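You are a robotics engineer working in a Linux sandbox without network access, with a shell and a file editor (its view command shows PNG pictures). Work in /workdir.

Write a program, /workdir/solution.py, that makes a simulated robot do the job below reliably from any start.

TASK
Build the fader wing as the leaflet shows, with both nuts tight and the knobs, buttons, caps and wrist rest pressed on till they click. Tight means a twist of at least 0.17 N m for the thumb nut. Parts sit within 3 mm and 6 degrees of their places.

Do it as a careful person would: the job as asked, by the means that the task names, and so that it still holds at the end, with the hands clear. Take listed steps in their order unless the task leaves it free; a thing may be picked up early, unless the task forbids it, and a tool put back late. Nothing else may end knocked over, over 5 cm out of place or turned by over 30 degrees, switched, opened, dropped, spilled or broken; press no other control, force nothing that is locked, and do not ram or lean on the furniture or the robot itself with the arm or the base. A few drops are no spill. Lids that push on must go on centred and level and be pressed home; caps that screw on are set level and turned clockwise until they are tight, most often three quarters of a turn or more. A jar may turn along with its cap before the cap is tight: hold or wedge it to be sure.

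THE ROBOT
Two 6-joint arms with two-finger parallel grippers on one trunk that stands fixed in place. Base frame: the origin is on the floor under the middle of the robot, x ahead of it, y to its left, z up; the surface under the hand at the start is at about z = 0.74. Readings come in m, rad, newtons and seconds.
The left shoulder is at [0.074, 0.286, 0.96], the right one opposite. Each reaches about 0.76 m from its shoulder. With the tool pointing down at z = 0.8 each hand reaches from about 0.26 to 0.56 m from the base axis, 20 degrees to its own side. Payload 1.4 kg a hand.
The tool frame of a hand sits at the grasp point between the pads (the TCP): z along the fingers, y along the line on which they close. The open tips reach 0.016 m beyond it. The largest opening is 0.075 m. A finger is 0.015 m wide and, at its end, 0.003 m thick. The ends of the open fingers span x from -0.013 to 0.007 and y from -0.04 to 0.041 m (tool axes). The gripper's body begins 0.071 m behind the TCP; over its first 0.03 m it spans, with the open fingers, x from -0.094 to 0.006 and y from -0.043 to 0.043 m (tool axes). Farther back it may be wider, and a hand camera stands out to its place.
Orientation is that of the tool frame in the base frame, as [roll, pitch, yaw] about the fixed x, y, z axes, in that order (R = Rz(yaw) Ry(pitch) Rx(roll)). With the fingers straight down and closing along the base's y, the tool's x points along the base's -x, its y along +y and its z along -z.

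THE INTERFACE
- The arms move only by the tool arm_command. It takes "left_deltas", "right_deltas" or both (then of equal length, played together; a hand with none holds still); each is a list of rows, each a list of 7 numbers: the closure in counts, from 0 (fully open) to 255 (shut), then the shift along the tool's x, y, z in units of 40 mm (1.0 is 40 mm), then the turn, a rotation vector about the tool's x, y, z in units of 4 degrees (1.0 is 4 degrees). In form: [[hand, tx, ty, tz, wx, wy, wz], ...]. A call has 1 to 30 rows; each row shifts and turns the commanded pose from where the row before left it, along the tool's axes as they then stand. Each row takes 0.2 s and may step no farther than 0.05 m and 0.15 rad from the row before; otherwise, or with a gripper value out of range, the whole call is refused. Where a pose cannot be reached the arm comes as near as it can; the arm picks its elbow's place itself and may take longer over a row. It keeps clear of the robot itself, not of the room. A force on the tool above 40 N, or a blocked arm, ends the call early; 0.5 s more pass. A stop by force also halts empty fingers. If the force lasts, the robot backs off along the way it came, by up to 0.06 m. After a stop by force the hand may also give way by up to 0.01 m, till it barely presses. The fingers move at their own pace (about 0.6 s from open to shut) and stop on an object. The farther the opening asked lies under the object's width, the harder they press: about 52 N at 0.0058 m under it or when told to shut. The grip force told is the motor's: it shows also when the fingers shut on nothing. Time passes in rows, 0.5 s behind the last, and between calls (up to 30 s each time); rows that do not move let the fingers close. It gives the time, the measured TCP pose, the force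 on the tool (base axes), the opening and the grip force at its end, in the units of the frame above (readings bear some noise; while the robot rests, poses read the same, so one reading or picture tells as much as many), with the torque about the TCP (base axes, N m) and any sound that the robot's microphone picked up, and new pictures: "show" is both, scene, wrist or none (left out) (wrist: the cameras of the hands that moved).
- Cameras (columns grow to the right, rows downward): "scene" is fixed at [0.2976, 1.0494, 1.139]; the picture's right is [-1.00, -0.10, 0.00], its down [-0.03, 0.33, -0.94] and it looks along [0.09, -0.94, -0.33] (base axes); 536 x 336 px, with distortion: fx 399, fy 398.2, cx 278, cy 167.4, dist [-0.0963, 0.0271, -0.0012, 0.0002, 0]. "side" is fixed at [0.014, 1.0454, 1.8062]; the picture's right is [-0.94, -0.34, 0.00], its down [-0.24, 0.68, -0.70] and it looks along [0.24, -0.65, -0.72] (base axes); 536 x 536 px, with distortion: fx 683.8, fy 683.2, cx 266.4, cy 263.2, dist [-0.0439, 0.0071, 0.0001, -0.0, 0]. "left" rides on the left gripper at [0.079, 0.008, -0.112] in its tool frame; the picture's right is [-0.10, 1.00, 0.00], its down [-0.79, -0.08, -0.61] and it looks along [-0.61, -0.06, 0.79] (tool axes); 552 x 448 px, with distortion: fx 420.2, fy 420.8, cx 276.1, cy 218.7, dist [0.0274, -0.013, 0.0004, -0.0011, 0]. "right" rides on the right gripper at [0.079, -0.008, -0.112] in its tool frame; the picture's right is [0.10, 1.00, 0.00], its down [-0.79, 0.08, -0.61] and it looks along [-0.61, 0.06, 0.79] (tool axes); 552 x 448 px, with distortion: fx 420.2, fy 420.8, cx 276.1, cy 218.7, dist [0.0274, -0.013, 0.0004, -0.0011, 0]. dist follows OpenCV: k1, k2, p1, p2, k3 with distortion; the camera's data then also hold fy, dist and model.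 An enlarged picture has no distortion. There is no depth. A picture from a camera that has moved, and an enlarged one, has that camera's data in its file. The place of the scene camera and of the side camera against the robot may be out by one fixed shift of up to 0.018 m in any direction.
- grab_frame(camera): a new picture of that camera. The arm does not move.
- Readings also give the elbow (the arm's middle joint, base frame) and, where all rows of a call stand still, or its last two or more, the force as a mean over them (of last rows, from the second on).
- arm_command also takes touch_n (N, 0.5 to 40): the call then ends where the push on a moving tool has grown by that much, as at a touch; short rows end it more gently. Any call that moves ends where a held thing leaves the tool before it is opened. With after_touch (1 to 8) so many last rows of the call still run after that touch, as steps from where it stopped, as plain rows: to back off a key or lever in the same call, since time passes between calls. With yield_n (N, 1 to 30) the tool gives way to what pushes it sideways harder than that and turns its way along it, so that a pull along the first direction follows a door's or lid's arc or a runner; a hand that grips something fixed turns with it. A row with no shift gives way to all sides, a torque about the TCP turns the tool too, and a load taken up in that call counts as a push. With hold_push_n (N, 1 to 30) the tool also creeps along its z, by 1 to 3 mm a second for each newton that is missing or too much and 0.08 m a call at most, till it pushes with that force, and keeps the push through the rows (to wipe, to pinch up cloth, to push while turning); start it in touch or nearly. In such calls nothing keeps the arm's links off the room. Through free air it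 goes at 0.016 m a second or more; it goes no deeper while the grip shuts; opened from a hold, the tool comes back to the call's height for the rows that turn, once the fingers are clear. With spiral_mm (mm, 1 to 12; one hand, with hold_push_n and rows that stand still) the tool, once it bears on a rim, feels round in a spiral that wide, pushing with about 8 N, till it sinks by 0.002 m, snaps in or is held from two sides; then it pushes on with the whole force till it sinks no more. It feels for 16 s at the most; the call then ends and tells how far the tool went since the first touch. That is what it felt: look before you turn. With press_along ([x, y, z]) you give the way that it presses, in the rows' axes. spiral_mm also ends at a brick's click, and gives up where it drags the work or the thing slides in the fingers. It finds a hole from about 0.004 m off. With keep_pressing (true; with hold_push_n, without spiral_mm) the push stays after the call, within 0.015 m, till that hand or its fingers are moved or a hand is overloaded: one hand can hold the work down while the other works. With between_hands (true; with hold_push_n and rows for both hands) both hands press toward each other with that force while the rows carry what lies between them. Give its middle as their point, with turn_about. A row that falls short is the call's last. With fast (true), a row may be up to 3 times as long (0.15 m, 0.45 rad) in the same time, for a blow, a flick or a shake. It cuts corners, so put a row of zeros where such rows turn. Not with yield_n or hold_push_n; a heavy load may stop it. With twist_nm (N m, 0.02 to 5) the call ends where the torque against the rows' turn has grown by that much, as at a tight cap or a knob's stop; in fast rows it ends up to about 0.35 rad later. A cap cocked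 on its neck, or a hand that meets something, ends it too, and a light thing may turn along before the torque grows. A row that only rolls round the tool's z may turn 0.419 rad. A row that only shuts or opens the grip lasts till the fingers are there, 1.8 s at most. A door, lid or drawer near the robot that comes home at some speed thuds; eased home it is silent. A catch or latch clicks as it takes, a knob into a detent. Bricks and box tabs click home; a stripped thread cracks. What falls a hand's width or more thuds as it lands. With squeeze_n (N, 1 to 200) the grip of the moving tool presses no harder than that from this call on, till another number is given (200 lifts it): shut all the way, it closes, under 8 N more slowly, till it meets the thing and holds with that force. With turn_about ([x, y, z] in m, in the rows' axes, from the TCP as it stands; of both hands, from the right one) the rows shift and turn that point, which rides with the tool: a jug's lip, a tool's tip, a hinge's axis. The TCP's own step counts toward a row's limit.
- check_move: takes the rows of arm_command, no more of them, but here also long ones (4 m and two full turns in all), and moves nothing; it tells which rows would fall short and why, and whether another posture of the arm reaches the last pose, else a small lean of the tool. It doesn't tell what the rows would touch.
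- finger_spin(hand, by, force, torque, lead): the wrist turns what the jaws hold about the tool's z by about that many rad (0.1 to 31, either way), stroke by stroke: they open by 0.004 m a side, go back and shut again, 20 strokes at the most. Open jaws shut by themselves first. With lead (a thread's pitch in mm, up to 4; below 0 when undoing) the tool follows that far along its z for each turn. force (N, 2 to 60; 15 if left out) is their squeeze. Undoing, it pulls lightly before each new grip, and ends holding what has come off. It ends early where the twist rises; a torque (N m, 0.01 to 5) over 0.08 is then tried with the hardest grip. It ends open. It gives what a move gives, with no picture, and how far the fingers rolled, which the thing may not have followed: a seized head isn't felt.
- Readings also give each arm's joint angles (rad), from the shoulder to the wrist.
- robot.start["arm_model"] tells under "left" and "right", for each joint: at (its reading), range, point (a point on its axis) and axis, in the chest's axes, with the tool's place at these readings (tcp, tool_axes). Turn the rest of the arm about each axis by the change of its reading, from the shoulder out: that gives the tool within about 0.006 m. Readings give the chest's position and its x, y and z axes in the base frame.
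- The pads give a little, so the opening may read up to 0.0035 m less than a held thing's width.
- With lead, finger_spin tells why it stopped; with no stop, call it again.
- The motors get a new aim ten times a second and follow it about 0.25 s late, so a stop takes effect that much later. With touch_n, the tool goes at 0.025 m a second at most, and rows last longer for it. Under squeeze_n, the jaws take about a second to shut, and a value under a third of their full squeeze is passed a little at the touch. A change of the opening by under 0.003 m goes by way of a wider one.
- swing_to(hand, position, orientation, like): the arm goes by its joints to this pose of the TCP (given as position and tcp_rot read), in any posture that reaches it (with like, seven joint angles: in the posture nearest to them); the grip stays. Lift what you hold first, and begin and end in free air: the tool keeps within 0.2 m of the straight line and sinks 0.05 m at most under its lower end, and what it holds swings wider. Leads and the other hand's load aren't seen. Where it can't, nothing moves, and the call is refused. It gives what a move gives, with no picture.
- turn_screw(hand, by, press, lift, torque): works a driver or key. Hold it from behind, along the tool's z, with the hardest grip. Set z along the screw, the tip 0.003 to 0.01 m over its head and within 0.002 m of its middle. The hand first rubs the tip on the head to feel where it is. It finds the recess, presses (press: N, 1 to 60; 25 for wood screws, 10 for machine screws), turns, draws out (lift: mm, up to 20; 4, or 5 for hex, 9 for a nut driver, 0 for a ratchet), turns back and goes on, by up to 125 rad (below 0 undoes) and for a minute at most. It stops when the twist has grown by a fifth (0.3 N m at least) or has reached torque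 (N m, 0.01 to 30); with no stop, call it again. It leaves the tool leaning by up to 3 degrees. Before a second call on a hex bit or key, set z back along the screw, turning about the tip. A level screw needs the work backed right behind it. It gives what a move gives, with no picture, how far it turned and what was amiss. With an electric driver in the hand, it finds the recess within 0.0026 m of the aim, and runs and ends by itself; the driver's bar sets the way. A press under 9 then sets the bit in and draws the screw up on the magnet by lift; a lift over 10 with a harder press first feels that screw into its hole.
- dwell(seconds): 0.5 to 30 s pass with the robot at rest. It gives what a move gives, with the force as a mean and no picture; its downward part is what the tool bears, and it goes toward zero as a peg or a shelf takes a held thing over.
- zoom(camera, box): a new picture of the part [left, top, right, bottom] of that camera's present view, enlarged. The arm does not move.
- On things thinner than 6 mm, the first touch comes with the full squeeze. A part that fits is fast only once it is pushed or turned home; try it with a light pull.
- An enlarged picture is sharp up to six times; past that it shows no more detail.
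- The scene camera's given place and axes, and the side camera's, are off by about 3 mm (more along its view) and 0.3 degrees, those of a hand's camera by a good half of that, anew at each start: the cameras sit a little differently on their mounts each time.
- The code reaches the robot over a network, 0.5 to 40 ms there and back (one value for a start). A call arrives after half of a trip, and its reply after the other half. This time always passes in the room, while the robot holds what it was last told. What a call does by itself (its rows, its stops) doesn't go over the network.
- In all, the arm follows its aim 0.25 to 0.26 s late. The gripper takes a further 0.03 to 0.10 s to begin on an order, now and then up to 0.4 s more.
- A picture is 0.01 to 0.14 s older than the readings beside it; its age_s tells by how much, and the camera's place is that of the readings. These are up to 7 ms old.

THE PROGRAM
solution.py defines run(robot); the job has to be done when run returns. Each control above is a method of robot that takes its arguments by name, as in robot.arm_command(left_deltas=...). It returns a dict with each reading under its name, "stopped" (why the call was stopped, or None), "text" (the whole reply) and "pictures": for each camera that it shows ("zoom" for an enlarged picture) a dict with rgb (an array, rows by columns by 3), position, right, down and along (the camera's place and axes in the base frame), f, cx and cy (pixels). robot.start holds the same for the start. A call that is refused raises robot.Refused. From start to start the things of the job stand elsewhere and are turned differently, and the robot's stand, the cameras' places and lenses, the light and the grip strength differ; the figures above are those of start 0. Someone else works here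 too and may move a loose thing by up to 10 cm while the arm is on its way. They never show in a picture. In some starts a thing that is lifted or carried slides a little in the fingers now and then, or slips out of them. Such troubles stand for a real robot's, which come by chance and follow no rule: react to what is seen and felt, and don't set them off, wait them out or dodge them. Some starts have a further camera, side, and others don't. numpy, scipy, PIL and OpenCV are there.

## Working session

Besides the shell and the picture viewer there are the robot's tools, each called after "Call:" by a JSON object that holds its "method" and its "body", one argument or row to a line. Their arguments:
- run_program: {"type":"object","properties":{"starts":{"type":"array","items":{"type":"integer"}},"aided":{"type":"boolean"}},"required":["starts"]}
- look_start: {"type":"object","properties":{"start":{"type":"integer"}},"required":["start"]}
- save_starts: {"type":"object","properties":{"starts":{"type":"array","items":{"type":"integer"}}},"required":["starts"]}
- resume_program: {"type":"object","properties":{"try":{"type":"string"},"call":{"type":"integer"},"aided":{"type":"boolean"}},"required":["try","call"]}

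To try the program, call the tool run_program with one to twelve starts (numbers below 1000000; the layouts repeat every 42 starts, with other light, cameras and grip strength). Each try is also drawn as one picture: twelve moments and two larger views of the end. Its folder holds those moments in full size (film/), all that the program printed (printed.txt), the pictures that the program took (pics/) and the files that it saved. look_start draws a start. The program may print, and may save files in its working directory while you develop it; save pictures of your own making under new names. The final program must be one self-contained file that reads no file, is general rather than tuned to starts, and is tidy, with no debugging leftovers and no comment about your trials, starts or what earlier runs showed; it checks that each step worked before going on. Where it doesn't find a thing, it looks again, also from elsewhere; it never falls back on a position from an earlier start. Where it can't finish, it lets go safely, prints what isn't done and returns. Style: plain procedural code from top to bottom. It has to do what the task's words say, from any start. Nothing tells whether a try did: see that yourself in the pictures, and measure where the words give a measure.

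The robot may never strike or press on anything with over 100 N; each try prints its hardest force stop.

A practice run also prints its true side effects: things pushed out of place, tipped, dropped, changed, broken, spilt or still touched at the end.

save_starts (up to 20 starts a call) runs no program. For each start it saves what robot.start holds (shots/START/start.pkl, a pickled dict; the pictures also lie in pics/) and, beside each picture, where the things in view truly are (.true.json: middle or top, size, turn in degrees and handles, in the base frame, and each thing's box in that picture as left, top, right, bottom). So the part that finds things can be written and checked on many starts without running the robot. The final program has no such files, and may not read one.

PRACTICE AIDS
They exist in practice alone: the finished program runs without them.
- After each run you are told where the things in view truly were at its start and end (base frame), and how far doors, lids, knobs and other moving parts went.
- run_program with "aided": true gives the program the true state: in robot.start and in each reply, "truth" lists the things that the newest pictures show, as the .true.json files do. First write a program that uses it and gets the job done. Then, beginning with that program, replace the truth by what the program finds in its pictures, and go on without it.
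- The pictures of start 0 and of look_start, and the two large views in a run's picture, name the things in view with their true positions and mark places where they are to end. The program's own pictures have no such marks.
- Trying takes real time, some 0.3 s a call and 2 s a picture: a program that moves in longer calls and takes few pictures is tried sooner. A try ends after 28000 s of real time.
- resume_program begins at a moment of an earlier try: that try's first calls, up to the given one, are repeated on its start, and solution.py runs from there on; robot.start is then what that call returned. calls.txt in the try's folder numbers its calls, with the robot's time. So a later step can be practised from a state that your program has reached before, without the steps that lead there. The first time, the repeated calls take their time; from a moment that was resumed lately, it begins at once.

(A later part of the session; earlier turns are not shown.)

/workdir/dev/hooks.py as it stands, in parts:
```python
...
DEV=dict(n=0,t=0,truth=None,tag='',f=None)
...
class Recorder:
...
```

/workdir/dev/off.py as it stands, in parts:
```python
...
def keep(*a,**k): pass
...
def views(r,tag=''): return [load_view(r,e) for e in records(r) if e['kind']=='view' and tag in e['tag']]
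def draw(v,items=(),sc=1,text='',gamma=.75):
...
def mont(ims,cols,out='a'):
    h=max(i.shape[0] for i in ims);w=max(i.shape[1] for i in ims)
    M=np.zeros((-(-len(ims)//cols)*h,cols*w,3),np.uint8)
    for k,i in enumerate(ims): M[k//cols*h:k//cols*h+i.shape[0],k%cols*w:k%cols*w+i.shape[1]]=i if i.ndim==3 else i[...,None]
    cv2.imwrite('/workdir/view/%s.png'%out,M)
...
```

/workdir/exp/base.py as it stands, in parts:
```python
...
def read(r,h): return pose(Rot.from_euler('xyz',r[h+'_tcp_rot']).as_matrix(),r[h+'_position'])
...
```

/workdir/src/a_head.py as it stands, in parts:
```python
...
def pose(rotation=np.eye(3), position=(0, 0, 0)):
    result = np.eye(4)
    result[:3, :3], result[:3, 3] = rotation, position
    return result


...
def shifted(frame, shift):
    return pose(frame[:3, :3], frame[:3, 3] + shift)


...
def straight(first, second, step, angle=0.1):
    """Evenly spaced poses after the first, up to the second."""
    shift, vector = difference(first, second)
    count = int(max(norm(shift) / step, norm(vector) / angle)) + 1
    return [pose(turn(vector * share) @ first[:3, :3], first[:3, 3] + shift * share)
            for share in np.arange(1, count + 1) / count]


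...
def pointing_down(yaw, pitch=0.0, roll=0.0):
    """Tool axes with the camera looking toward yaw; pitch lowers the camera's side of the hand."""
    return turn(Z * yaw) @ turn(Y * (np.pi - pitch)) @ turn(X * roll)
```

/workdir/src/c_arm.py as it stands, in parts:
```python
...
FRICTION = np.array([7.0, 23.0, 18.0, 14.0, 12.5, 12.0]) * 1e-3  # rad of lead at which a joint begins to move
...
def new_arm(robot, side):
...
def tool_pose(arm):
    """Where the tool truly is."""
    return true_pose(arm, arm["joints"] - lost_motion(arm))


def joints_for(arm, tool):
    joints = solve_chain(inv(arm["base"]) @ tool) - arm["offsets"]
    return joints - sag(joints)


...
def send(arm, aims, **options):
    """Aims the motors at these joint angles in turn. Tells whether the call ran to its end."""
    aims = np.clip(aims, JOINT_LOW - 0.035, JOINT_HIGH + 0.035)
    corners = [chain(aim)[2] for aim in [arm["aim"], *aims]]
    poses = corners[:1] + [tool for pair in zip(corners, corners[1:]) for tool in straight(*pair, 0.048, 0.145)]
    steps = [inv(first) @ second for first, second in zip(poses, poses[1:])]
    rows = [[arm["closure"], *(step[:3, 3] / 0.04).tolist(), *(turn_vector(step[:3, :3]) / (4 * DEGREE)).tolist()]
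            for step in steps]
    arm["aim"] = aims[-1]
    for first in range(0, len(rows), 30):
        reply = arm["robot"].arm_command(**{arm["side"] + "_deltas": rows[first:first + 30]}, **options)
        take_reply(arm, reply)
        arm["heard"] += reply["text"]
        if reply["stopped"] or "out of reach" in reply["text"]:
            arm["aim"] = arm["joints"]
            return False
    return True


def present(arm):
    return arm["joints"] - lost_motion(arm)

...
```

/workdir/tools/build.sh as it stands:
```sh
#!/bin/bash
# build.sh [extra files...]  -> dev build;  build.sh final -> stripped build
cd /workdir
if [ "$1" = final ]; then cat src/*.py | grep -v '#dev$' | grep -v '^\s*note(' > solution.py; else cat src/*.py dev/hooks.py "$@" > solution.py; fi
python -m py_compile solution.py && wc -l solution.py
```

Call:
{"method": "run_program", "body": {
  "starts": [6,13],
  "aided": true
}}

```text
start 6: the program ran to its end; ended at 857 s after 460 calls; force stops 5, the hardest at 56 N; side effects: none; picture: runs/016_start6/film.png
truly, at the start (base frame, m): fader wing chassis middle [0.44, 0.28, 0.775], turned -90.0 degrees; face plate middle [0.474, 0.55, 0.758], turned -90.0 degrees; motor fader middle [0.525, 0.105, 0.768], turned -88.0 degrees; motor fader middle [0.525, 0.05, 0.768], turned -93.0 degrees; motor fader middle [0.525, -0.142, 0.764], turned 54.0 degrees; motor fader middle [0.525, -0.06, 0.768], turned -92.0 degrees; wrist rest middle [0.264, 0.576, 0.755], turned -88.0 degrees; fader cap middle [0.269, 0.068, 0.747], turned -2.0 degrees; mute button middle [0.262, 0.137, 0.746], turned -170.0 degrees; green knob middle [0.318, -0.098, 0.758], turned -176.0 degrees; fader cap middle [0.27, -0.089,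 0.752], turned -121.0 degrees; mute button middle [0.688, -0.014, 0.746], turned 120.0 degrees; red knob middle [0.586, -0.003, 0.758], turned -92.0 degrees; fader cap middle [0.406, -0.161, 0.747], turned -96.0 degrees; mute button middle [0.267, 0.285, 0.748], turned 115.0 degrees; blue knob middle [0.271, -0.177, 0.749], turned -97.0 degrees
truly, at the end (base frame, m): fader wing chassis middle [0.44, 0.281, 0.775], turned -90.0 degrees; face plate middle [0.454, 0.281, 0.791], turned -90.0 degrees; motor fader middle [0.41, 0.227, 0.778], turned -90.0 degrees; motor fader middle [0.41, 0.299, 0.778], turned -90.0 degrees; motor fader middle [0.525, -0.142, 0.764], turned 54.0 degrees; motor fader middle [0.525, -0.059, 0.768], turned -92.0 degrees; wrist rest middle [0.263, 0.576, 0.755], turned -89.0 degrees; fader cap middle [0.413, 0.303, 0.792], turned 93.0 degrees; mute button middle [0.503, 0.335, 0.792], turned -96.0 degrees; green knob middle [0.539, 0.263, 0.795], turned -109.0 degrees; fader cap middle [0.269, -0.089, 0.752], turned -122.0 degrees; mute button middle [0.688, -0.014, 0.746], turned 120.0 degrees; red knob middle [0.586, -0.002, 0.758], turned -92.0 degrees; fader cap middle [0.406, -0.161, 0.747], turned -96.0 degrees; mute button middle [0.267, 0.285, 0.748], turned 115.0 degrees; blue knob middle [0.271, -0.177, 0.749], turned -97.0 degrees

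start 13: the program ran to its end; ended at 871 s after 449 calls; force stops 0; side effects: none; picture: runs/016_start13/film.png
truly, at the start (base frame, m): fader wing chassis middle [0.44, 0.28, 0.775], turned -90.0 degrees; face plate middle [0.474, 0.55, 0.758], turned -90.0 degrees; motor fader middle [0.525, 0.105, 0.768], turned -88.0 degrees; motor fader middle [0.525, 0.05, 0.768], turned -93.0 degrees; motor fader middle [0.479, -0.102, 0.768], turned -83.0 degrees; motor fader middle [0.554, -0.059, 0.768], turned -83.0 degrees; wrist rest middle [0.321, 0.55, 0.759], turned -90.0 degrees; fader cap middle [0.675, 0.02, 0.747], turned 77.0 degrees; mute button middle [0.479, -0.163, 0.746], turned -163.0 degrees; green knob middle [0.261, 0.14, 0.749], turned 110.0 degrees; fader cap middle [0.25, -0.08, 0.747], turned 51.0 degrees; mute button middle [0.26, -0.027, 0.746], turned 174.0 degrees; red knob middle [0.405, -0.195, 0.749], turned -149.0 degrees; fader cap middle [0.365, -0.201, 0.747], turned -113.0 degrees; mute button middle [0.263, 0.056, 0.746], turned -133.0 degrees; blue knob middle [0.271, 0.272, 0.749], turned -113.0 degrees
truly, at the end (base frame, m): fader wing chassis middle [0.44, 0.278, 0.775], turned -91.0 degrees; face plate middle [0.453, 0.278, 0.796], turned -91.0 degrees; motor fader middle [0.409, 0.224, 0.778], turned -91.0 degrees; motor fader middle [0.411, 0.297, 0.781], turned -91.0 degrees; motor fader middle [0.479, -0.102, 0.768], turned -83.0 degrees; motor fader middle [0.554, -0.059, 0.768], turned -83.0 degrees; wrist rest middle [0.271, 0.285, 0.764], turned 78.0 degrees; fader cap middle [0.675, 0.02, 0.747], turned 77.0 degrees; mute button middle [0.479, -0.163, 0.746], turned -163.0 degrees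; green knob middle [0.538, 0.258, 0.8], turned 142.0 degrees; fader cap middle [0.394, 0.297, 0.796], turned 89.0 degrees; mute button middle [0.26, -0.027, 0.746], turned 174.0 degrees; red knob middle [0.405, -0.195, 0.749], turned -149.0 degrees; fader cap middle [0.365, -0.201, 0.747], turned -113.0 degrees; mute button middle [0.503, 0.33, 0.798], turned -91.0 degrees; blue knob middle [0.248, 0.276, 0.749], turned -121.0 degrees
```

```bash
cd /workdir; grep -v '^    \.\. ' runs/016_start6/log.txt | tr -s ' ' | cut -c1-420 | head -150
```

```text
[3] chassis 0.881 [443.4 277.2 740.1] [ 6.1 -37.4 -20.4]
[27] world [-2.4 -0. 0. 0. 0. 1.1]
[28] == margin fader 0.632
[30] seen 0.923 [ 0.6 0.3 -2.7 -13.9 -6.8 2.2]
[38] at [ 0.2 -0.3 -1. 0.2 9.5 -6.6] F [0.7, 0.4, -1.6] M [-0.03, 0.0, -0.02] w 40.000 0.000
[39] gripped [ 0.5 0.8 -1.3 2.4 10.8 -5. ] F [-4.0, 2.5, 0.4] M [-0.01, -0.08, 0.01] w 15.100 55.100
[41] lifted [-1.8 1.8 -8. 12.8 16.5 -1.3] F [-1.6, 0.2, -3.4] M [-0.08, -0.04, -0.04] w 15.100 55.100
[42] held 0.877 [-0.6 0.3 -1.7 3.7 9.9 -1.6]
[44] sight 0.899 0.785 [-0.3 -0.1 0.4 -1.2 0.7 -0. ] rel [-2.6 0.6 29.3 -1.1 7.3 -5.7]
[46] sight 0.793 0.793 [ 0.3 -0.1 0.1 1.7 1.9 -0.5] rel [-1.2 1.1 9.1 2.4 -2.7 0.2]
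[51] sight 0.818 0.787 [-0.2 0.4 0.2 -1.2 0.7 0.6] rel [ 1.2 -1. 6.8 -7.8 -9.8 -0.4]
[55] in [ 1.4 0.1 4.7 -3.6 -9.7 0.6] F [-2.3, 0.3, 2.2] M [-0.01, 0.11, 0.02] w 15.100 55.400
[56] down [ 1.3 -0.2 0.4 -2.5 -5.6 -3. ] F [-1.1, 0.6, 2.4] M [-0.01, 0.07, 0.02] w 15.100 54.500
[57] F3 [ 2.2 0.1 0.9 -4.2 -7.4 1.7] F [0.2, -0.7, 2.5] M [-0.01, 0.01, 0.02] w 15.100 55.000
[58] F8 [ 1.3 -1.3 0.3 -1.8 -5.9 -1.9] F [1.9, -0.2, 5.7] M [-0.08, 0.05, 0.0] w 15.100 54.600
[59] F0 [ 1.9 -0.4 0.6 -4. -6.8 -1.1] F [1.1, 0.3, -1.5] M [-0.03, 0.01, 0.05] w 15.100 55.200
[60] sight 0.842 0.798 [ 0.6 -0.3 -0. 0.9 -1.8 -0.5] rel [ 1.3 -0.2 0.7 -2.3 -6.9 -3.3]
[65] == margin fader 0.420
[68] seen 0.888 [ -2.7 -0.3 0.4 -22.3 24.1 -0.1]
[84] at [-0.2 -0.1 2.3 -2.2 -2.3 0.6] F [-3.0, 2.1, 1.4] M [0.01, 0.05, -0.01] w 40.000 0.000
[85] gripped [-0.4 -1.1 2.8 -4.2 -3.4 -1.1] F [-0.5, 0.7, -0.4] M [-0.04, 0.03, -0.05] w 15.100 54.600
[87] lifted [-1.1 2.9 -5.5 13.5 8.2 4.1] F [0.4, 0.0, -2.6] M [-0.07, -0.04, 0.02] w 15.100 55.600
[88] held 0.872 [ -0.7 0.9 0.2 -10.2 -6.4 4.8]
[91] sight 0.759 0.759 [-0.5 0. -0.2 -1.9 -1.2 0.6] rel [-0.7 0.1 29.1 0.2 6.5 0.4]
[93] sight 0.753 0.724 [ 0.1 -0.3 -0.2 1. 1. -0.8] rel [-0.9 0. 8. 0.1 2. 0.9]
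[102] sight 0.788 0.547 [ 1.2 1.2 -1. 0.3 -14.3 8.3] rel [ 0.5 -0.8 9.7 -10.4 4.9 -10.2]
[103] in [ 1.3 0.9 3.3 -9.8 -1.8 1.2] F [-0.2, 0.2, 1.0] M [-0.02, 0.02, 0.03] w 15.100 55.100
[104] down [ 1. 0.4 -0.3 -2.5 -2.8 0.2] F [0.5, 0.5, 3.5] M [-0.03, 0.15, -0.05] w 15.100 55.000
[105] F3 [ 1.1 1.1 0.1 -4.3 -4.6 1.9] F [0.9, 0.2, 1.7] M [-0.02, 0.08, -0.03] w 15.100 54.800
[106] F8 [ 1.3 1.6 -0.5 -4.5 -5. 2. ] F [1.7, -0.2, 5.1] M [0.01, 0.22, 0.01] w 15.100 55.000
[107] F0 [ 1.2 1.2 -0.3 -4.3 -3.8 1.9] F [1.0, 0.5, -1.4] M [0.0, -0.01, 0.0] w 15.100 54.800
[108] sight 0.805 0.679 [ 0.4 0.9 0.4 -0.9 -1.8 2.1] rel [ 0.6 0.1 -0.3 -5.7 -0.2 -0.7]
[113] == margin plate 0.196
[116] seen 0.982 [ 0.7 -0.1 -0. -1.7 7.2 1.8]
[130] at [ 0.8 0.9 0.2 -20.2 9.9 1.8] F [-0.4, 0.1, -0.2] M [0.01, 0.07, 0.01] w 39.700 0.100
[131] gripped [ -0.8 1.1 0.2 -20.4 16.3 0.8] F [-4.0, -3.1, 0.9] M [0.09, -0.22, -0.03] w 19.700 55.200
[133] lifted [ -3.6 1.1 -15.9 -3.1 32.5 0.2] F [-1.2, -0.6, -6.2] M [-0.01, -0.08, -0.02] w 19.700 54.800
[134] held 0.989 [-1.2 0.5 0.4 -4.7 0.6 0.5]
[137] sight 0.981 0.000 [0. 0. 0. 0. 0. 0.] rel [-3.6 1.6 32.4 11.8 14.3 -0.4]
[139] sight 0.981 0.000 [0. 0. 0. 0. 0. 0.] rel [-1. 1.5 18. 2. 9.5 2.4]
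[154] sight 0.979 0.000 [0. 0. 0. 0. 0. 0.] rel [ 1.3 0.3 19.6 -5.6 -9.3 -2.3]
[169] in [ -3.2 1.6 15.3 -7.7 -41.7 -1.2] F [0.2, -0.9, -0.8] M [-0.06, 0.01, 0.06] w 19.700 55.500
[170] down [-2.7 0.3 -0.7 -3.1 -4.2 0.3] F [-4.3, 0.9, -0.4] M [-0.23, 0.16, -0.09] w 19.700 55.000
[171] F3 [-2.6 1.7 -1. -3.1 -4.2 1.3] F [-0.1, 0.2, -0.9] M [-0.21, 0.24, -0.08] w 19.700 55.200
[172] F8 [-2.9 2.1 -1.7 1. -3.1 1.1] F [-2.2, -0.2, 4.2] M [-0.1, -0.03, -0.02] w 19.700 55.000
[173] F0 [-2.4 1.6 -0.7 -3.6 -5.9 2.4] F [-1.7, -0.1, -2.2] M [-0.11, -0.06, 0.0] w 19.700 55.400
[174] sight 0.964 0.000 [0. 0. 0. 0. 0. 0.] rel [-0.6 0.8 -0.5 -1.6 0.3 0.6]
[179] == margin nut -0.193
[182] seen 0.319 [ -4.2 -4. 0. 0. 0. -16.7]
[198] at [-14.8 13.3 -3.2 -58.1 -46.7 -10.2] F [2.7, -3.0, 2.2] M [0.09, 0.14, -0.03] w 39.700 0.100
[199] gripped [-11.8 10.3 -3.1 -73.9 -60.5 -10.3] F [5.5, -5.5, 1.6] M [0.05, -0.02, 0.02] w 20.500 54.600
[201] lifted [-23.7 28.5 -38.8 126. 100.2 -2.4] F [1.6, -3.5, 1.5] M [-0.06, -0.02, -0.1] w 20.500 54.700
[202] held 0.165 [ 0.6 -0.3 0.1 0.9 -2.3 0.1]
[205] sight 0.136 0.793 [ 0.1 0.6 -1.6 3.8 -4.6 -4.5] rel [ -6.3 2.1 14.9 -14.5 26.7 9.6]
[207] sight 0.195 0.822 [ 0.2 -1.8 0. -8.5 6.2 -4. ] rel [-3.8 3. 10.1 6.3 -0.9 7.6]
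[222] sight 0.202 0.740 [ 1.1 2. -0.6 15.8 -20.8 10.2] rel [-0.6 5. 14.1 -6.7 3. 4. ]
[237] in [ 2.5 2.9 4.8 -74.2 -13.2 5.3] F [-0.2, -0.5, 5.0] M [-0.06, 0.02, 0.03] w 20.300 54.800
[238] down [-0.7 1.9 5.6 2.3 -9.8 -0.3] F [4.7, 1.0, 0.7] M [-0.09, 0.05, -0.02] w 20.300 54.900
[239] F2 [ -1.3 3. 5. 1.7 -10.7 2.7] F [-0.8, -1.1, 3.3] M [-0.02, -0.02, 0.0] w 20.300 54.800
[240] F5 [-1.2 3.2 4.8 2.2 -9. 2.8] F [-1.9, 0.3, 6.0] M [-0.04, -0.08, 0.01] w 20.300 54.500
[241] F2 [ -1.2 3.2 5. 1.7 -10.7 2.7] F [-0.7, -0.5, 2.9] M [-0.02, -0.02, 0.0] w 20.300 55.300
[242] sight 0.180 0.729 [ 0.7 0.8 -3. 31. 17.6 -1.1] rel [ -2.5 3.8 5.2 -29.4 -28.4 3.2]
[243] !! finger_spin {'stopped': 'the grip shut on nothing', 'fingers rolled': 1.047, 'strokes': 1}
[243] time_s: 450.1|left_position: [0.4106, 0.381, 0.8131]|left_tcp_rot: [3.03, 0.003, 1.676]|left_ft_force: [0.1, -0.1, 1.2]|left_mean force: [-0.23, -0.09, 0.76]|left_moment: [0.03, 0.02, 0.02]|left_gripper_width: 0.0005|left_grip_force: 0.1|left_joint angles: [-0.106, 0.419, 0.0, 2.026, 0.586, 1.566, -1.573]|left_elbow: [0.1869, 0.3139, 1.2011]|right_position: [0.3222, -0.367, 0.9655]|right_tcp_rot: 
[243] spun [ 1.8 8.7 3. 166.7 15. -1420.7] F [0.1, -0.1, 1.2] M [0.03, 0.02, 0.02] w 0.500 0.100
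[245] !! finger_spin {'stopped': 'the jaws are shut, and hold nothing'}
[245] time_s: 452.1|left_position: [0.4105, 0.381, 0.813]|left_tcp_rot: [3.03, 0.003, 1.676]|left_ft_force: [-0.3, 0.5, 0.5]|left_mean force: [-0.39, 0.2, 0.58]|left_moment: [0.0, 0.03, 0.03]|left_gripper_width: 0.0005|left_grip_force: 0.1|left_joint angles: [-0.106, 0.419, 0.0, 2.026, 0.586, 1.566, -1.571]|left_elbow: [0.1869, 0.3139, 1.2011]|right_position: [0.3223, -0.367, 0.9655]|right_tcp_rot: [3.1
[245] spun [ 1.7 8.7 2.9 166.7 15. -1420.7] F [-0.3, 0.5, 0.5] M [0.0, 0.03, 0.03] w 0.500 0.100
[247] !! finger_spin {'stopped': 'the jaws are shut, and hold nothing'}
[247] time_s: 454.2|left_position: [0.4105, 0.3809, 0.813]|left_tcp_rot: [3.03, 0.003, 1.676]|left_ft_force: [-0.2, 0.1, -0.1]|left_mean force: [0.0, 0.33, 0.55]|left_moment: [0.03, 0.01, 0.03]|left_gripper_width: 0.0005|left_grip_force: 0.1|left_joint angles: [-0.106, 0.419, 0.0, 2.026, 0.586, 1.566, -1.571]|left_elbow: [0.1869, 0.3139, 1.2011]|right_position: [0.3223, -0.367, 0.9655]|right_tcp_rot: [3
[247] spun [ 1.7 8.6 2.9 166.7 15. -1420.7] F [-0.2, 0.1, -0.1] M [0.03, 0.01, 0.03] w 0.500 0.100
[253] == margin button 0.701
[255] seen 0.932 [ 0.8 -1.6 0. 0. 0. 11. ]
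[271] at [ -1.5 -0. 7.6 271.1 83.6 -90.5] F [-1.5, -1.5, 13.0] M [-0.12, -0.23, -0.1] w 39.400 0.100
[272] gripped [ 5.7 -0.2 7.7 279.3 48.1 -97.2] F [3.0, -2.1, 0.9] M [-0.06, -0.07, -0.01] w 14.600 54.700
[274] lifted [ -2. -0.1 2.2 -15.2 -7.3 -2.7] F [1.6, -1.8, -1.1] M [0.04, 0.02, -0.01] w 14.600 54.800
[275] held 0.303 [ 0.1 -0.1 -0. -1.4 -0.4 2.3]
[278] sight 0.583 0.490 [ -0.6 0.1 -1.1 -31.8 -15.9 -7.9] rel [ 16.7 -4.3 -0.9 30.7 -157.1 7.7]
[280] sight 0.694 0.556 [ -1.2 -0.5 -0.5 -33.9 3.2 -1.1] rel [ 16.7 -4.2 -0.9 31.7 -172.5 -2.4]
[295] sight 0.528 0.647 [ -2.9 -0.6 4.8 -45. 21. -0.6] rel [ -5. 0.2 7.4 64.4 -214.4 -1.4]
[301] in [ -8. 0.1 1.8 13.6 -226.7 -0.4] F [-3.3, 0.1, 4.7] M [-0.03, 0.02, 0.02] w 14.600 55.000
[302] down [ -3.9 -0.4 -4.5 6.3 -102. -2.3] F [-0.9, -1.7, 19.7] M [-0.05, 0.08, 0.04] w 14.600 54.700
[303] F5 [ -3.7 -0.7 -4.3 8.9 -103.3 -6.4] F [5.8, -0.7, 19.6] M [-0.1, 0.08, 0.04] w 14.600 54.900
[304] !! arm_command {'heard': 'snap'}
[304] F10 [ -2.6 -0.6 -6.2 6.6 -103. -11.2] F [-15.1, -2.1, 26.6] M [-0.07, -1.29, -0.02] w 14.900 55.000
[305] !! arm_command {'stopped': 'stopped in row 4 (left hand): the force on the tool passed its limit at 43 N (the readings are from after the stop); the commanded pose is now the measured one'}
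[305] F16 [ -2.7 -0.3 -3.8 7.7 -103.4 -11.3] F [-16.1, -1.7, 10.2] M [0.06, -2.43, -0.12] w 14.900 55.000
[306] !! arm_command {'stopped': 'stopped in row 3 (left hand): the force on the tool passed its limit at 56 N (the readings are from after the stop); the commanded pose is now the measured one'}
[306] F22 [ -2.5 -0.4 -2.5 10.7 -105.7 -7. ] F [-10.0, -1.6, 7.4] M [0.03, -1.82, -0.05] w 14.900 55.900
[307] !! arm_command {'stopped': 'stopped in row 4 (left hand): the force on the tool passed its limit at 54 N (the readings are from after the stop); the commanded pose is now the measured one'}
[307] F28 [ -2.3 -0.6 -2.7 10.6 -105.7 -9. ] F [-10.5, -1.9, 7.3] M [0.02, -1.88, -0.05] w 14.900 54.800
[308] !! arm_command {'stopped': 'stopped in row 4 (left hand): the force on the tool passed its limit at 55 N (the readings are from after the stop); the commanded pose is now the measured one'}
[308] F34 [ -2. -0.6 -2.8 8.7 -105.5 -7.5] F [-11.5, -0.7, 7.0] M [0.02, -2.04, -0.1] w 14.900 55.200
[309] !! arm_command {'stopped': 'stopped in row 4 (left hand): the force on the tool passed its limit at 52 N (the readings are from after the stop); the commanded pose is now the measured one'}
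[309] F0 [ -2.2 -0.4 -2.7 10.3 -107.7 -10. ] F [-4.8, -0.2, 5.6] M [-0.02, -1.25, -0.1] w 14.900 55.000
[310] sight 0.316 0.582 [ -1.9 -1.3 4.7 -48.2 25.6 3.3] rel [ 1.4 -0.9 -2.6 57.8 -132.7 -11.9]
[315] == margin knob 0.168
[317] seen 0.296 [ 0.7 -0. 0. 0. 0. 3.9]
[331] at [-0.6 0.2 0.9 7.8 25.8 -3.4] F [-2.4, 2.0, 1.0] M [0.03, -0.02, 0.03] w 39.700 0.000
[332] gripped [-0.2 0. 0.7 7.4 24.5 -1.4] F [-1.4, 0.4, 0.3] M [0.02, 0.02, 0.01] w 15.100 55.500
[334] lifted [ 1.7 1.4 -5.7 9.9 -0.7 6.7] F [-0.4, -0.1, -1.5] M [-0.13, 0.01, -0.04] w 15.100 55.300
[335] held 0.656 [-0.3 0.8 0. 3.1 3.6 0.2]
[337] sight 0.676 0.706 [ -1.1 -2.2 1. -41. 3. -2.5] rel [-22.2 12.3 0.2 57.8 84. 18.7]
[339] sight 0.647 0.693 [-0.3 -1. 1.7 -4.3 0.2 0.1] rel [-22.2 12.3 -0.1 48. 78.9 -10.5]
[354] sight 0.667 0.555 [ 1.8 0.8 -4.5 12.6 -30.1 8.6] rel [-14.8 6.2 14.4 -8. 30.7 -8.2]
[369] !! arm_command {'heard': 'snap'}
[369] in [ -2.1 3.2 -0.1 -36.1 -58.5 6.9] F [-7.0, -0.7, 1.6] M [0.06, 0.16, -0.05] w 15.100 55.000
[370] down [-1.2 1. -1.3 -0.4 -0.3 3.4] F [-0.2, -0.1, 8.0] M [0.0, 0.03, -0.05] w 15.100 55.100
[371] F5 [-0.3 2.4 -1.3 -2.1 -2.1 10.4] F [-5.7, -0.4, 6.5] M [0.09, 0.06, -0.03] w 15.100 55.300
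[372] F10 [ 0.1 2.7 -1.6 -0.3 -0.8 8.2] F [1.0, -0.2, 12.3] M [0.08, 0.12, -0.03] w 15.100 54.400
[373] F16 [ 0.6 2.5 -2.6 -0.3 2.6 6. ] F [-4.4, -0.2, 15.4] M [0.01, -0.09, 0.01] w 15.100 55.100
[374] F22 [-0.5 2.4 -4.1 1.6 -0.1 5.9] F [-6.1, -0.4, 21.3] M [0.05, -0.03, 0.0] w 15.100 55.100
[375] F28 [-0.8 2.7 -6. 3.8 7.3 5.8] F [0.1, -0.4, 28.2] M [0.09, 0.03, -0.01] w 15.100 54.900
[376] !! arm_command {'stopped': 'stopped in row 6 (left hand): the arm was blocked; the commanded pose is now the measured one'}
[376] F34 [ 0.1 1.3 -1.6 2.5 0.2 3.5] F [-1.3, -0.5, 4.7] M [0.14, -0.04, 0.0] w 14.900 55.100
[377] F0 [-0.6 0.7 -0.7 1.1 1.2 2.3] F [-1.1, 0.1, 5.5] M [0.07, -0.17, -0.03] w 14.900 54.800
[378] sight 0.429 0.567 [-0.4 0.9 -0.5 13. -3.4 6.8] rel [ -0.3 -0.6 -0.2 -12.8 4.7 -5.5]
[383] == margin cap 0.806
[386] seen 0.766 [-0.1 -0.8 0. 0. 0. 12.1]
[402] at [ -8.5 7.1 9.9 462.2 173.9 -83.4] F [-0.6, -2.7, 12.7] M [-0.19, -0.23, -0.05] w 39.700 0.000
[403] gripped [-10.4 11.1 0.8 481.5 190.1 -80.4] F [-1.7, 0.8, 0.2] M [-0.03, -0.03, 0.02] w 12.400 55.000
[405] lifted [-1.9 3.1 -5.2 2. 33.9 6.1] F [1.9, -3.8, -0.9] M [0.05, -0.03, 0.0] w 12.400 54.700
[406] held 0.957 [ -0.4 -0.4 0. 3.2 -18.4 -5.5]
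[409] sight 0.917 0.623 [ -0.2 1.2 0.5 -10.5 0.1 3.1] rel [-7. 0.5 12. 10.6 46.9 4.8]
[411] sight 0.915 0.542 [ 0.8 1.2 2.7 -6.9 -28.4 9.1] rel [-6.1 -0.2 11.4 6.9 66.3 -4.1]
[426] sight 0.915 0.694 [-1.3 1.4 1.8 10.4 -1.2 2.6] rel [ 44.6 2.1 10.6 -14.1 -87.3 -3.6]
[441] in [ 80.8 3.5 13.2 56.9 -185.6 91.1] F [-15.6, -1.2, 12.9] M [0.13, -1.07, 0.0] w 12.400 54.700
[442] down [ 17.2 0.5 -0.9 3.8 -71.1 8.2] F [9.8, 1.9, 2.7] M [0.04, -0.01, 0.08] w 12.400 54.200
[443] F5 [ 17.5 1.5 -1. 3.8 -67.7 8.4] F [-0.2, 0.3, 7.9] M [0.03, -0.09, 0.06] w 12.400 55.100
[444] F10 [ 18.8 1.2 -2.8 6.5 -73.2 5.9] F [0.2, -0.1, 12.1] M [-0.03, -0.01, 0.02] w 12.400 55.100
[445] F16 [ 19.4 1.6 -4. 7.6 -77.4 4.2] F [-0.8, -1.0, 18.4] M [0.0, 0.0, 0.01] w 12.400 55.100
[446] F22 [ 20. 1.7 -5.1 8.3 -78.5 3.7] F [0.2, -0.2, 23.9] M [0.01, 0.08, 0.0] w 12.400 54.900
[447] F28 [ 20.3 2.4 -6. 9.7 -80.8 3.4] F [-0.7, -1.2, 29.5] M [0.05, 0.05, 0.03] w 12.400 55.200
[448] !! arm_command {'stopped': 'stopped in row 9 (left hand): the arm was blocked; the commanded pose is now the measured one'}
[448] F34 [ 19.4 1.6 -2.7 9.6 -74.3 3.8] F [1.9, 0.3, 5.4] M [0.06, -0.03, -0.05] w 12.400 54.700
[449] F0 [ 17.3 0.3 -0.3 5.7 -75.3 4.2] F [8.8, 0.8, 2.9] M [0.01, -0.02, 0.02] w 12.400 55.000
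[450] sight 0.915 0.584 [ 1.1 -1.4 -0.5 -20.8 -6.9 -2.5] rel [ 17.7 1. 2.3 25.5 -67.6 6.7]
```

```bash
cd /workdir
grep -E '\[(7[0-9]|8[0-4]|11[89]|12[0-9]|139|14[0-9]|15[0-3])\]' runs/016_start6/log.txt | tr -s ' ' | cut -c4-110 | grep -v wrist; grep drive runs/016_start6/log.txt | tr -s ' ' | sed -n '12,34p' | cut -c4-140
```

```text
 [70] drive [ -0. 15.6 -10.4 9.5 -2.1 0. ] [ 1.4 -3.7 -1.8 -0.2 -1.4 1. ] [ 8.7 25.1 13.8 10. 17.3 11.1]
 [70] line_up [-1.4 1.1 -6.2] gap 6.241 [ 8.4 11. -0.3]
 [71] line_up [-1.5 1. -6.1] gap 6.064 [ 6.2 10.8 -1.1]
 [72] line_up [-1.1 -0.5 -3.5] gap 3.464 [ 4.5 5.9 -2.5]
 [73] line_up [-1. -0.3 -3.4] gap 3.410 [ 4.4 6. -1.3]
 [74] line_up [-0.9 -0.1 -3.2] gap 3.208 [ 4.4 6.1 -1.5]
 [75] line_up [-0.9 -0. -3.2] gap 3.157 [ 4.3 3.7 -1.7]
 [76] line_up [ 1.3 -1.2 3.7] gap -3.662 [-3.7 -7. -1.1]
 [77] line_up [ 0.9 -1.6 2.9] gap -2.885 [-1.8 -6.1 -3.7]
 [78] line_up [ 0.7 -1.9 2.6] gap -2.590 [-2.1 -6. -2.9]
 [79] line_up [ 1.2 -1.4 2.4] gap -2.424 [-2.1 -7.2 -2.5]
 [80] line_up [ 1.1 -1.4 2.2] gap -2.190 [-2.1 -5.8 -2.9]
 [81] line_up [-0.5 -0.2 -3.4] gap 3.362 [ 3.7 4.5 -1.2]
 [82] line_up [-0. -0.2 -2.7] gap 2.699 [ 2. 2. -2.]
 [83] line_up [-0.2 -0.2 -2.5] gap 2.531 [ 2.3 2.3 -2.2]
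] at [-0.2 -0.1 2.3 -2.2 -2.3 0.6] F [-3.0, 2.1, 1.4] M [0.01, 0.05, -0.01] w 40.000 0.000
 [118] drive [-0. 0. 5.2 1.4 -0. -0. ] [ 1.4 -7.2 1.8 -2.2 -1.4 1. ] [ 8.7 23. 16.3 10.6 17.3 11.1]
 [118] line_up [-1.5 -1.6 -3.6] gap 3.616 [-4. 8. -0.2]
 [119] line_up [-0.3 -2.8 -1.7] gap 1.739 [-3.6 5.1 -2. ]
 [120] line_up [-0.2 -2.4 -0.3] gap 0.344 [-1.2 3.2 -0.5]
 [121] line_up [-1.2 -1. -2.9] gap 2.894 [ 3.6 6.8 -3. ]
 [122] line_up [-1.1 -1.7 -1.9] gap 1.939 [ 3.5 7.2 -3.4]
 [123] line_up [-2.5 -3.3 -1.5] gap 1.451 [ 3.2 8.4 -5.6]
 [124] line_up [-4.2 -3.9 -0.7] gap 0.725 [ 0.9 9.3 -4.3]
 [125] line_up [-1.9 -1.7 -2.6] gap 2.559 [14.5 0.5 -2. ]
 [126] line_up [-1.3 -0.9 0. ] gap -0.020 [15.1 -2.3 -0.3]
 [127] line_up [-3. -2.5 -2. ] gap 1.995 [ 9.6 2.6 -1.7]
 [128] line_up [-3.3 -3.2 -2. ] gap 2.043 [ 9.8 2.4 -3.5]
 [129] line_up [-3. -2.6 -0. ] gap 0.027 [10.2 -0.4 -2.4]
9] sight 0.981 0.000 [0. 0. 0. 0. 0. 0.] rel [-1. 1.5 18. 2. 9.5 2.4]
 [139] line_up [ 2.6 -2.6 0. ] gap -0.788 [ -3.6 -13.7 -3.9]
 [140] line_up [ 1.7 -2.6 0. ] gap -0.604 [-4. -5.6 -3.2]
 [141] line_up [ 2. -2.2 0. ] gap -0.351 [-6.5 -6.4 -0.2]
 [142] line_up [ 2.2 -3.1 0. ] gap 0.465 [-7. -4.2 -2.4]
 [143] line_up [ 2.2 -2.9 -0. ] gap 0.416 [-6.9 -4.1 -1. ]
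 [144] line_up [ 2. -2.9 0. ] gap 0.491 [-6.9 -3. -1.5]
 [145] line_up [ 2.2 -3.2 0. ] gap 1.006 [-10.6 -3.4 -1. ]
 [146] line_up [ 0.4 -2.6 0. ] gap 0.529 [-5.9 4.2 4.7]
 [147] line_up [ 0.3 -2.9 0. ] gap 0.737 [-6.7 6. 5.3]
 [148] line_up [ 0.4 -2.8 0. ] gap 0.981 [-9. 5.7 6. ]
 [149] line_up [-0.3 -2.7 0. ] gap 0.583 [-4.8 7.2 -1.2]
 [150] line_up [-0.8 -3.4 0. ] gap 1.258 [-10.4 11.1 -1.6]
 [151] line_up [-1.9 -3.5 0. ] gap 0.978 [-5.7 15.4 -5.8]
 [152] line_up [-1.1 -1. 0. ] gap 1.413 [ 6.3 15.2 0.6]
 [23] drive [ 3.5 -0. -2.6 0. 2.2 0. ] [ 2.2 -2.1 -1.7 -1.5 0.9 1. ] [ 8.1 19.6 16.5 13. 16.5 11.1]
 [26] drive [-3.5 -2.1 0.2 7.1 -7.3 -0. ] [ 1.4 -2.7 -1.7 0.3 -0.9 1. ] [ 8.7 19.3 16.5 11.9 17.6 11.1]
 [29] drive [-0. 6.5 -2.9 4.6 -0. 0. ] [ 1.4 -1. -2.4 1.4 -0.9 1. ] [ 8.7 20.3 16.1 11.2 17.6 11.1]
 [32] drive [ 0. -4.2 14.4 -12.1 -0. -0. ] [ 1.4 -2.1 1.2 -1.6 -0.9 1. ] [ 8.7 19.7 18.2 13. 17.6 11.1]
 [41] drive [ -0. -21.2 8.8 -7.2 0. -0. ] [ 1.4 -7.4 3.4 -3.4 -0.9 1. ] [ 8.7 22.8 16.9 12. 17.6 11.1]
 [43] drive [-0. -3.3 -6. 3.2 -0. -0. ] [ 1.4 -8.2 1.9 -2.6 -0.9 1. ] [ 8.7 22.3 16. 11.5 17.6 11.1]
 [45] drive [ 0. 2.5 -4.4 1.1 0. -0. ] [ 1.4 -7.6 0.8 -2.3 -0.9 1. ] [ 8.7 22.7 15.3 11.3 17.6 11.1]
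 [67] drive [ 0. 0. 0.1 -1. 0. -0. ] [ 1.4 -7.6 0.8 -2.6 -0.9 1. ] [ 8.7 22.7 15.4 11.5 17.6 11.1]
 [70] drive [ -0. 15.6 -10.4 9.5 -2.1 0. ] [ 1.4 -3.7 -1.8 -0.2 -1.4 1. ] [ 8.7 25.1 13.8 10. 17.3 11.1]
 [87] drive [-0. -0. -1. -2. 0. 0.] [ 1.4 -3.7 -2.1 -0.7 -1.4 1. ] [ 8.7 25.1 13.9 9.7 17.3 11.1]
 [90] drive [-0. -9.5 3.2 -5.4 -0. -0. ] [ 1.4 -6.1 -1.3 -2.1 -1.4 1. ] [ 8.7 23.6 14.4 10.5 17.3 11.1]
 [92] drive [ 0. -4.6 1.9 -2.1 0. 0. ] [ 1.4 -7.2 -0.8 -2.6 -1.4 1. ] [ 8.7 23. 14.7 10.8 17.3 11.1]
 [115] drive [-0. -0. 5.4 0.3 0. 0. ] [ 1.4 -7.2 0.6 -2.5 -1.4 1. ] [ 8.7 23. 15.5 10.8 17.3 11.1]
 [118] drive [-0. 0. 5.2 1.4 -0. -0. ] [ 1.4 -7.2 1.8 -2.2 -1.4 1. ] [ 8.7 23. 16.3 10.6 17.3 11.1]
 [133] drive [ -0. -23. 0. -14. 0. 0.] [ 1.4 -13. 1.8 -5.7 -1.4 1. ] [ 8.7 26.4 16.3 8.5 17.3 11.1]
 [136] drive [ -1.2 -0. -17.1 7.2 0. -1.9] [ 1.1 -13. -2.4 -3.9 -1.4 0.6] [ 8.8 26.4 13.7 7.4 17.3 11.4]
 [138] drive [-0. -0. -0. 0.8 5.6 -0. ] [ 1.1 -13. -2.4 -3.6 0. 0.6] [ 8.8 26.4 13.7 7.3 18.2 11.4]
 [181] drive [ 0. 23. -0. 14. 0. -0.] [ 1.1 -7.2 -2.4 -0.1 0. 0.6] [ 8.8 29.9 13.7 7. 18.2 11.4]
 [184] drive [ 0. 23. -18. 14. -0. -0.] [ 1.1 -1.5 -6.9 3.4 0. 0.6] [ 8.8 33.3 16.4 7. 18.2 11.4]
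 [201] drive [ 0. 23. -18. 14. 0. -0.] [ 1.1 4.3 -11.4 6.9 0. 0.6] [ 8.8 36.8 19.1 9.1 18.2 11.4]
 [204] drive [ -0. -16.7 -4.1 -3.7 -0. -0. ] [ 1.1 0.1 -12.4 5.9 0. 0.6] [ 8.8 34.3 18.5 9.7 18.2 11.4]
 [206] drive [-6.2 0. -7.6 1. -0. -0. ] [ -0.5 0.1 -14.3 6.2 0. 0.6] [ 9.8 34.3 17.4 9.5 18.2 11.4]
 [254] drive [ 0. -22.1 1.6 7.2 -0. -0. ] [ -0.5 -5.4 -13.9 8. 0. 0.6] [ 9.8 30.9 17.6 8.4 18.2 11.4]
```

```bash
cd /workdir && cat > /tmp/p.py <<'E'
exec(open('/workdir/dev/off.py').read())
V=views('016_start6'); W=views('016_start13')
ims=[draw(v,sc=.6,text=v['tag']) for v in V if v['n'] in(51,102,137,154,178,182,202,222,242,244,314,460)]
ims+=[draw(v,sc=.6,text=v['tag']) for v in W if 'rest' in v['tag']][::2]
mont(ims,4)
E
python /tmp/p.py
```

```text
(no output)
```

View /workdir/view/a.png

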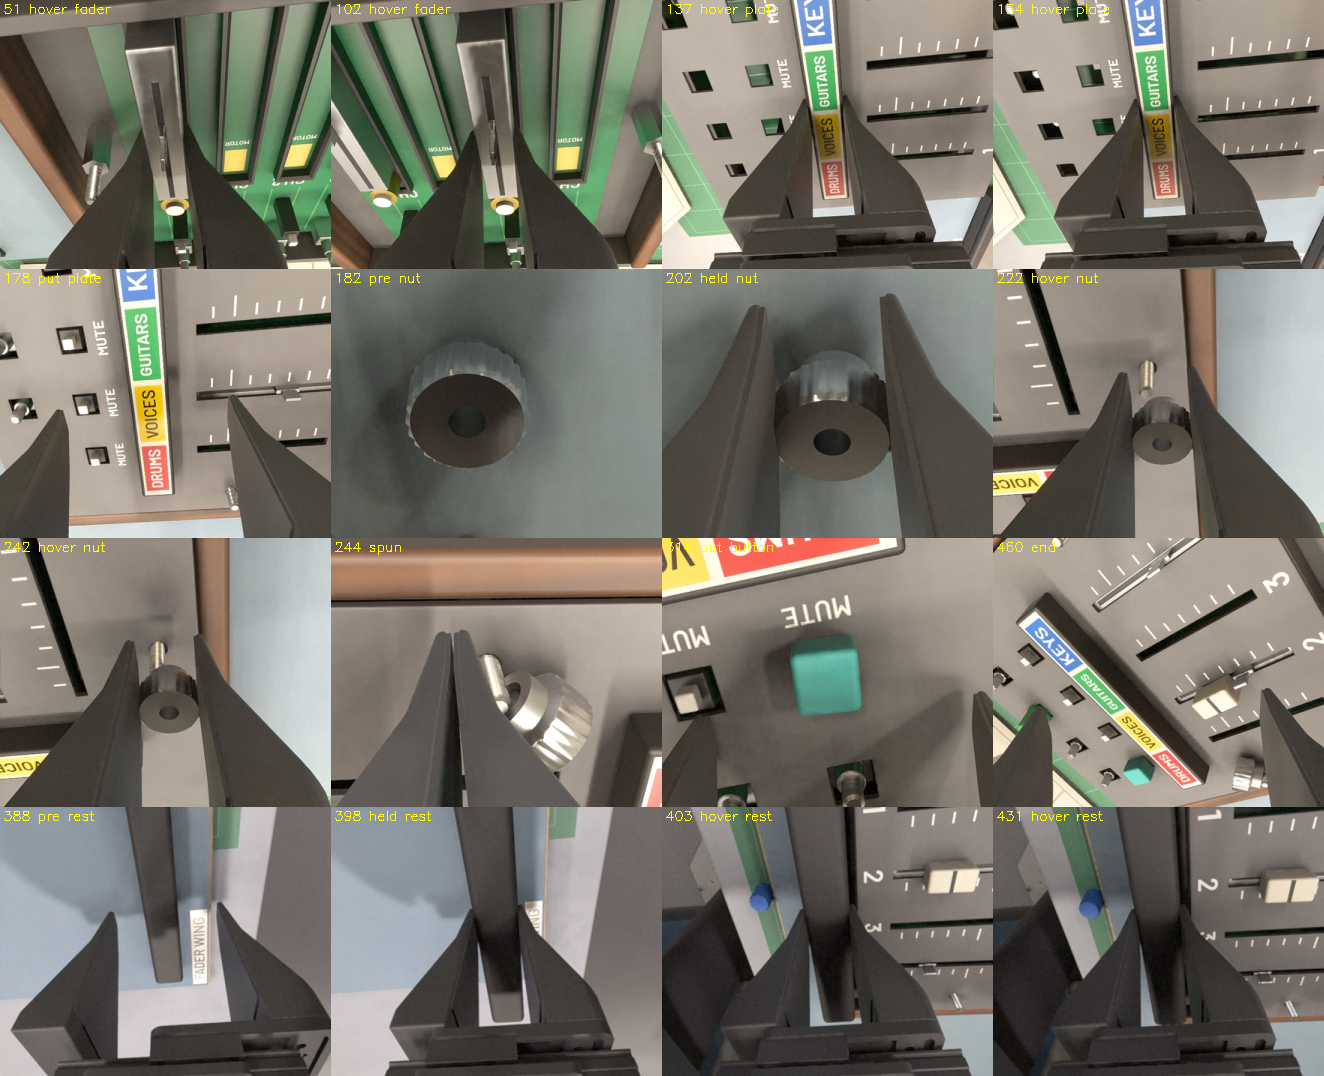

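```bash
cd /workdir && python - <<'E'
s=open('src/c_arm.py').read()
s=s.replace('''            return False
    return True


def present''','''            return False
    keep("send", side=arm["side"], aims=aims, before=before, after=arm["joints"], reply={k: v for k, v in reply.items() if k.startswith(arm["side"] + "_")})  #dev
    return True


def present''').replace('''    arm["aim"] = aims[-1]
''','''    arm["aim"] = aims[-1]
    before = arm["joints"]  #dev
''')
open('src/c_arm.py','w').write(s)
E
cat > dev/x4.py <<'E'
def run(robot):
    robot=Recorder(robot); arm=new_arm(robot,'left')
    def go(tag,T,step,end=2):
        DEV['tag']=tag; last=arm['joints']; aims=[]
        for t in straight(tool_pose(arm),T,step):
            g=joints_for(arm,t); aims.append(g+np.sign(g-last)*FRICTION*(abs(g-last)>.001)); last=g
        send(arm,aims+aims[-1:]*end)
    for r,az,pitch in((.22,-.5,0),(.3,0,0),(.38,.3,0),(.45,-.3,0),(.52,-.6,.3),(.38,.3,0)):
        T=pose(pointing_down(az,pitch),arm['foot']*[1,1,0]+[r*np.cos(az),r*np.sin(az),.84]); go('to',T,.02)
        for step in(.004,.008,.016):
            for k in range(2):
                go('up %.2f %.3f'%(r,step),shifted(T,Z*.03),step); go('down %.2f %.3f'%(r,step),T,step)
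        q=arm['joints'].copy()
        for a in np.arange(0,.056,.006): DEV['tag']='ramp %.2f'%r; send(arm,[q+np.eye(6)[1]*a]*3)
E
tools/build.sh dev/x4.py && python tools/dry.py 0
```

```text
712 solution.py
start 0 calls 138 rows 866 pics 0
```

Call:
{"method": "run_program", "body": {
  "starts": [6,13],
  "aided": true
}}

```text
start 6: the program ran to its end; ended at 225 s after 138 calls; force stops 0; side effects: none; picture: runs/017_start6/film.png
truly, at the start (base frame, m): fader wing chassis middle [0.44, 0.28, 0.775], turned -90.0 degrees; face plate middle [0.474, 0.55, 0.758], turned -90.0 degrees; motor fader middle [0.525, 0.105, 0.768], turned -88.0 degrees; motor fader middle [0.525, 0.05, 0.768], turned -93.0 degrees; motor fader middle [0.525, -0.142, 0.764], turned 54.0 degrees; motor fader middle [0.525, -0.06, 0.768], turned -92.0 degrees; wrist rest middle [0.264, 0.576, 0.755], turned -88.0 degrees; fader cap middle [0.269, 0.068, 0.747], turned -2.0 degrees; mute button middle [0.262, 0.137, 0.746], turned -170.0 degrees; green knob middle [0.318, -0.098, 0.758], turned -176.0 degrees; fader cap middle [0.27, -0.089, 0.752], turned -121.0 degrees; mute button middle [0.688, -0.014, 0.746], turned 120.0 degrees; red knob middle [0.586, -0.003, 0.758], turned -92.0 degrees; fader cap middle [0.406, -0.161, 0.747], turned -96.0 degrees; mute button middle [0.267, 0.285, 0.748], turned 115.0 degrees; blue knob middle [0.271, -0.177, 0.749], turned -97.0 degrees
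truly, at the end (base frame, m): fader wing chassis middle [0.44, 0.28, 0.775], turned -90.0 degrees; face plate middle [0.474, 0.55, 0.758], turned -90.0 degrees; motor fader middle [0.525, 0.105, 0.768], turned -88.0 degrees; motor fader middle [0.525, 0.05, 0.768], turned -93.0 degrees; motor fader middle [0.525, -0.142, 0.764], turned 54.0 degrees; motor fader middle [0.525, -0.06, 0.768], turned -92.0 degrees; wrist rest middle [0.264, 0.576, 0.755], turned -88.0 degrees; fader cap middle [0.269, 0.068, 0.747], turned -2.0 degrees; mute button middle [0.262, 0.137, 0.746], turned -170.0 degrees; green knob middle [0.318, -0.098, 0.758], turned -176.0 degrees; fader cap middle [0.27, -0.089, 0.752], turned -121.0 degrees; mute button middle [0.688, -0.014, 0.746], turned 120.0 degrees; red knob middle [0.586, -0.003, 0.758], turned -92.0 degrees; fader cap middle [0.406, -0.161, 0.747], turned -96.0 degrees; mute button middle [0.267, 0.285, 0.748], turned 115.0 degrees; blue knob middle [0.271, -0.177, 0.749], turned -97.0 degrees

start 13: the program ran to its end; ended at 226 s after 138 calls; force stops 0; side effects: none; picture: runs/017_start13/film.png
truly, at the start (base frame, m): fader wing chassis middle [0.44, 0.28, 0.775], turned -90.0 degrees; face plate middle [0.474, 0.55, 0.758], turned -90.0 degrees; motor fader middle [0.525, 0.105, 0.768], turned -88.0 degrees; motor fader middle [0.525, 0.05, 0.768], turned -93.0 degrees; motor fader middle [0.479, -0.102, 0.768], turned -83.0 degrees; motor fader middle [0.554, -0.059, 0.768], turned -83.0 degrees; wrist rest middle [0.321, 0.55, 0.759], turned -90.0 degrees; fader cap middle [0.675, 0.02, 0.747], turned 77.0 degrees; mute button middle [0.479, -0.163, 0.746], turned -163.0 degrees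; green knob middle [0.261, 0.14, 0.749], turned 110.0 degrees; fader cap middle [0.25, -0.08, 0.747], turned 51.0 degrees; mute button middle [0.26, -0.027, 0.746], turned 174.0 degrees; red knob middle [0.405, -0.195, 0.749], turned -149.0 degrees; fader cap middle [0.365, -0.201, 0.747], turned -113.0 degrees; mute button middle [0.263, 0.056, 0.746], turned -133.0 degrees; blue knob middle [0.271, 0.272, 0.749], turned -113.0 degrees
truly, at the end (base frame, m): fader wing chassis middle [0.44, 0.28, 0.775], turned -90.0 degrees; face plate middle [0.474, 0.55, 0.758], turned -90.0 degrees; motor fader middle [0.525, 0.105, 0.768], turned -88.0 degrees; motor fader middle [0.525, 0.05, 0.768], turned -93.0 degrees; motor fader middle [0.479, -0.102, 0.768], turned -83.0 degrees; motor fader middle [0.554, -0.059, 0.768], turned -83.0 degrees; wrist rest middle [0.321, 0.55, 0.759], turned -90.0 degrees; fader cap middle [0.675, 0.02, 0.747], turned 77.0 degrees; mute button middle [0.479, -0.163, 0.746], turned -163.0 degrees; green knob middle [0.261, 0.14, 0.749], turned 110.0 degrees; fader cap middle [0.25, -0.08, 0.747], turned 51.0 degrees; mute button middle [0.26, -0.027, 0.746], turned 174.0 degrees; red knob middle [0.405, -0.195, 0.749], turned -149.0 degrees; fader cap middle [0.365, -0.201, 0.747], turned -113.0 degrees; mute button middle [0.263, 0.056, 0.746], turned -133.0 degrees; blue knob middle [0.271, 0.272, 0.749], turned -113.0 degrees
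```

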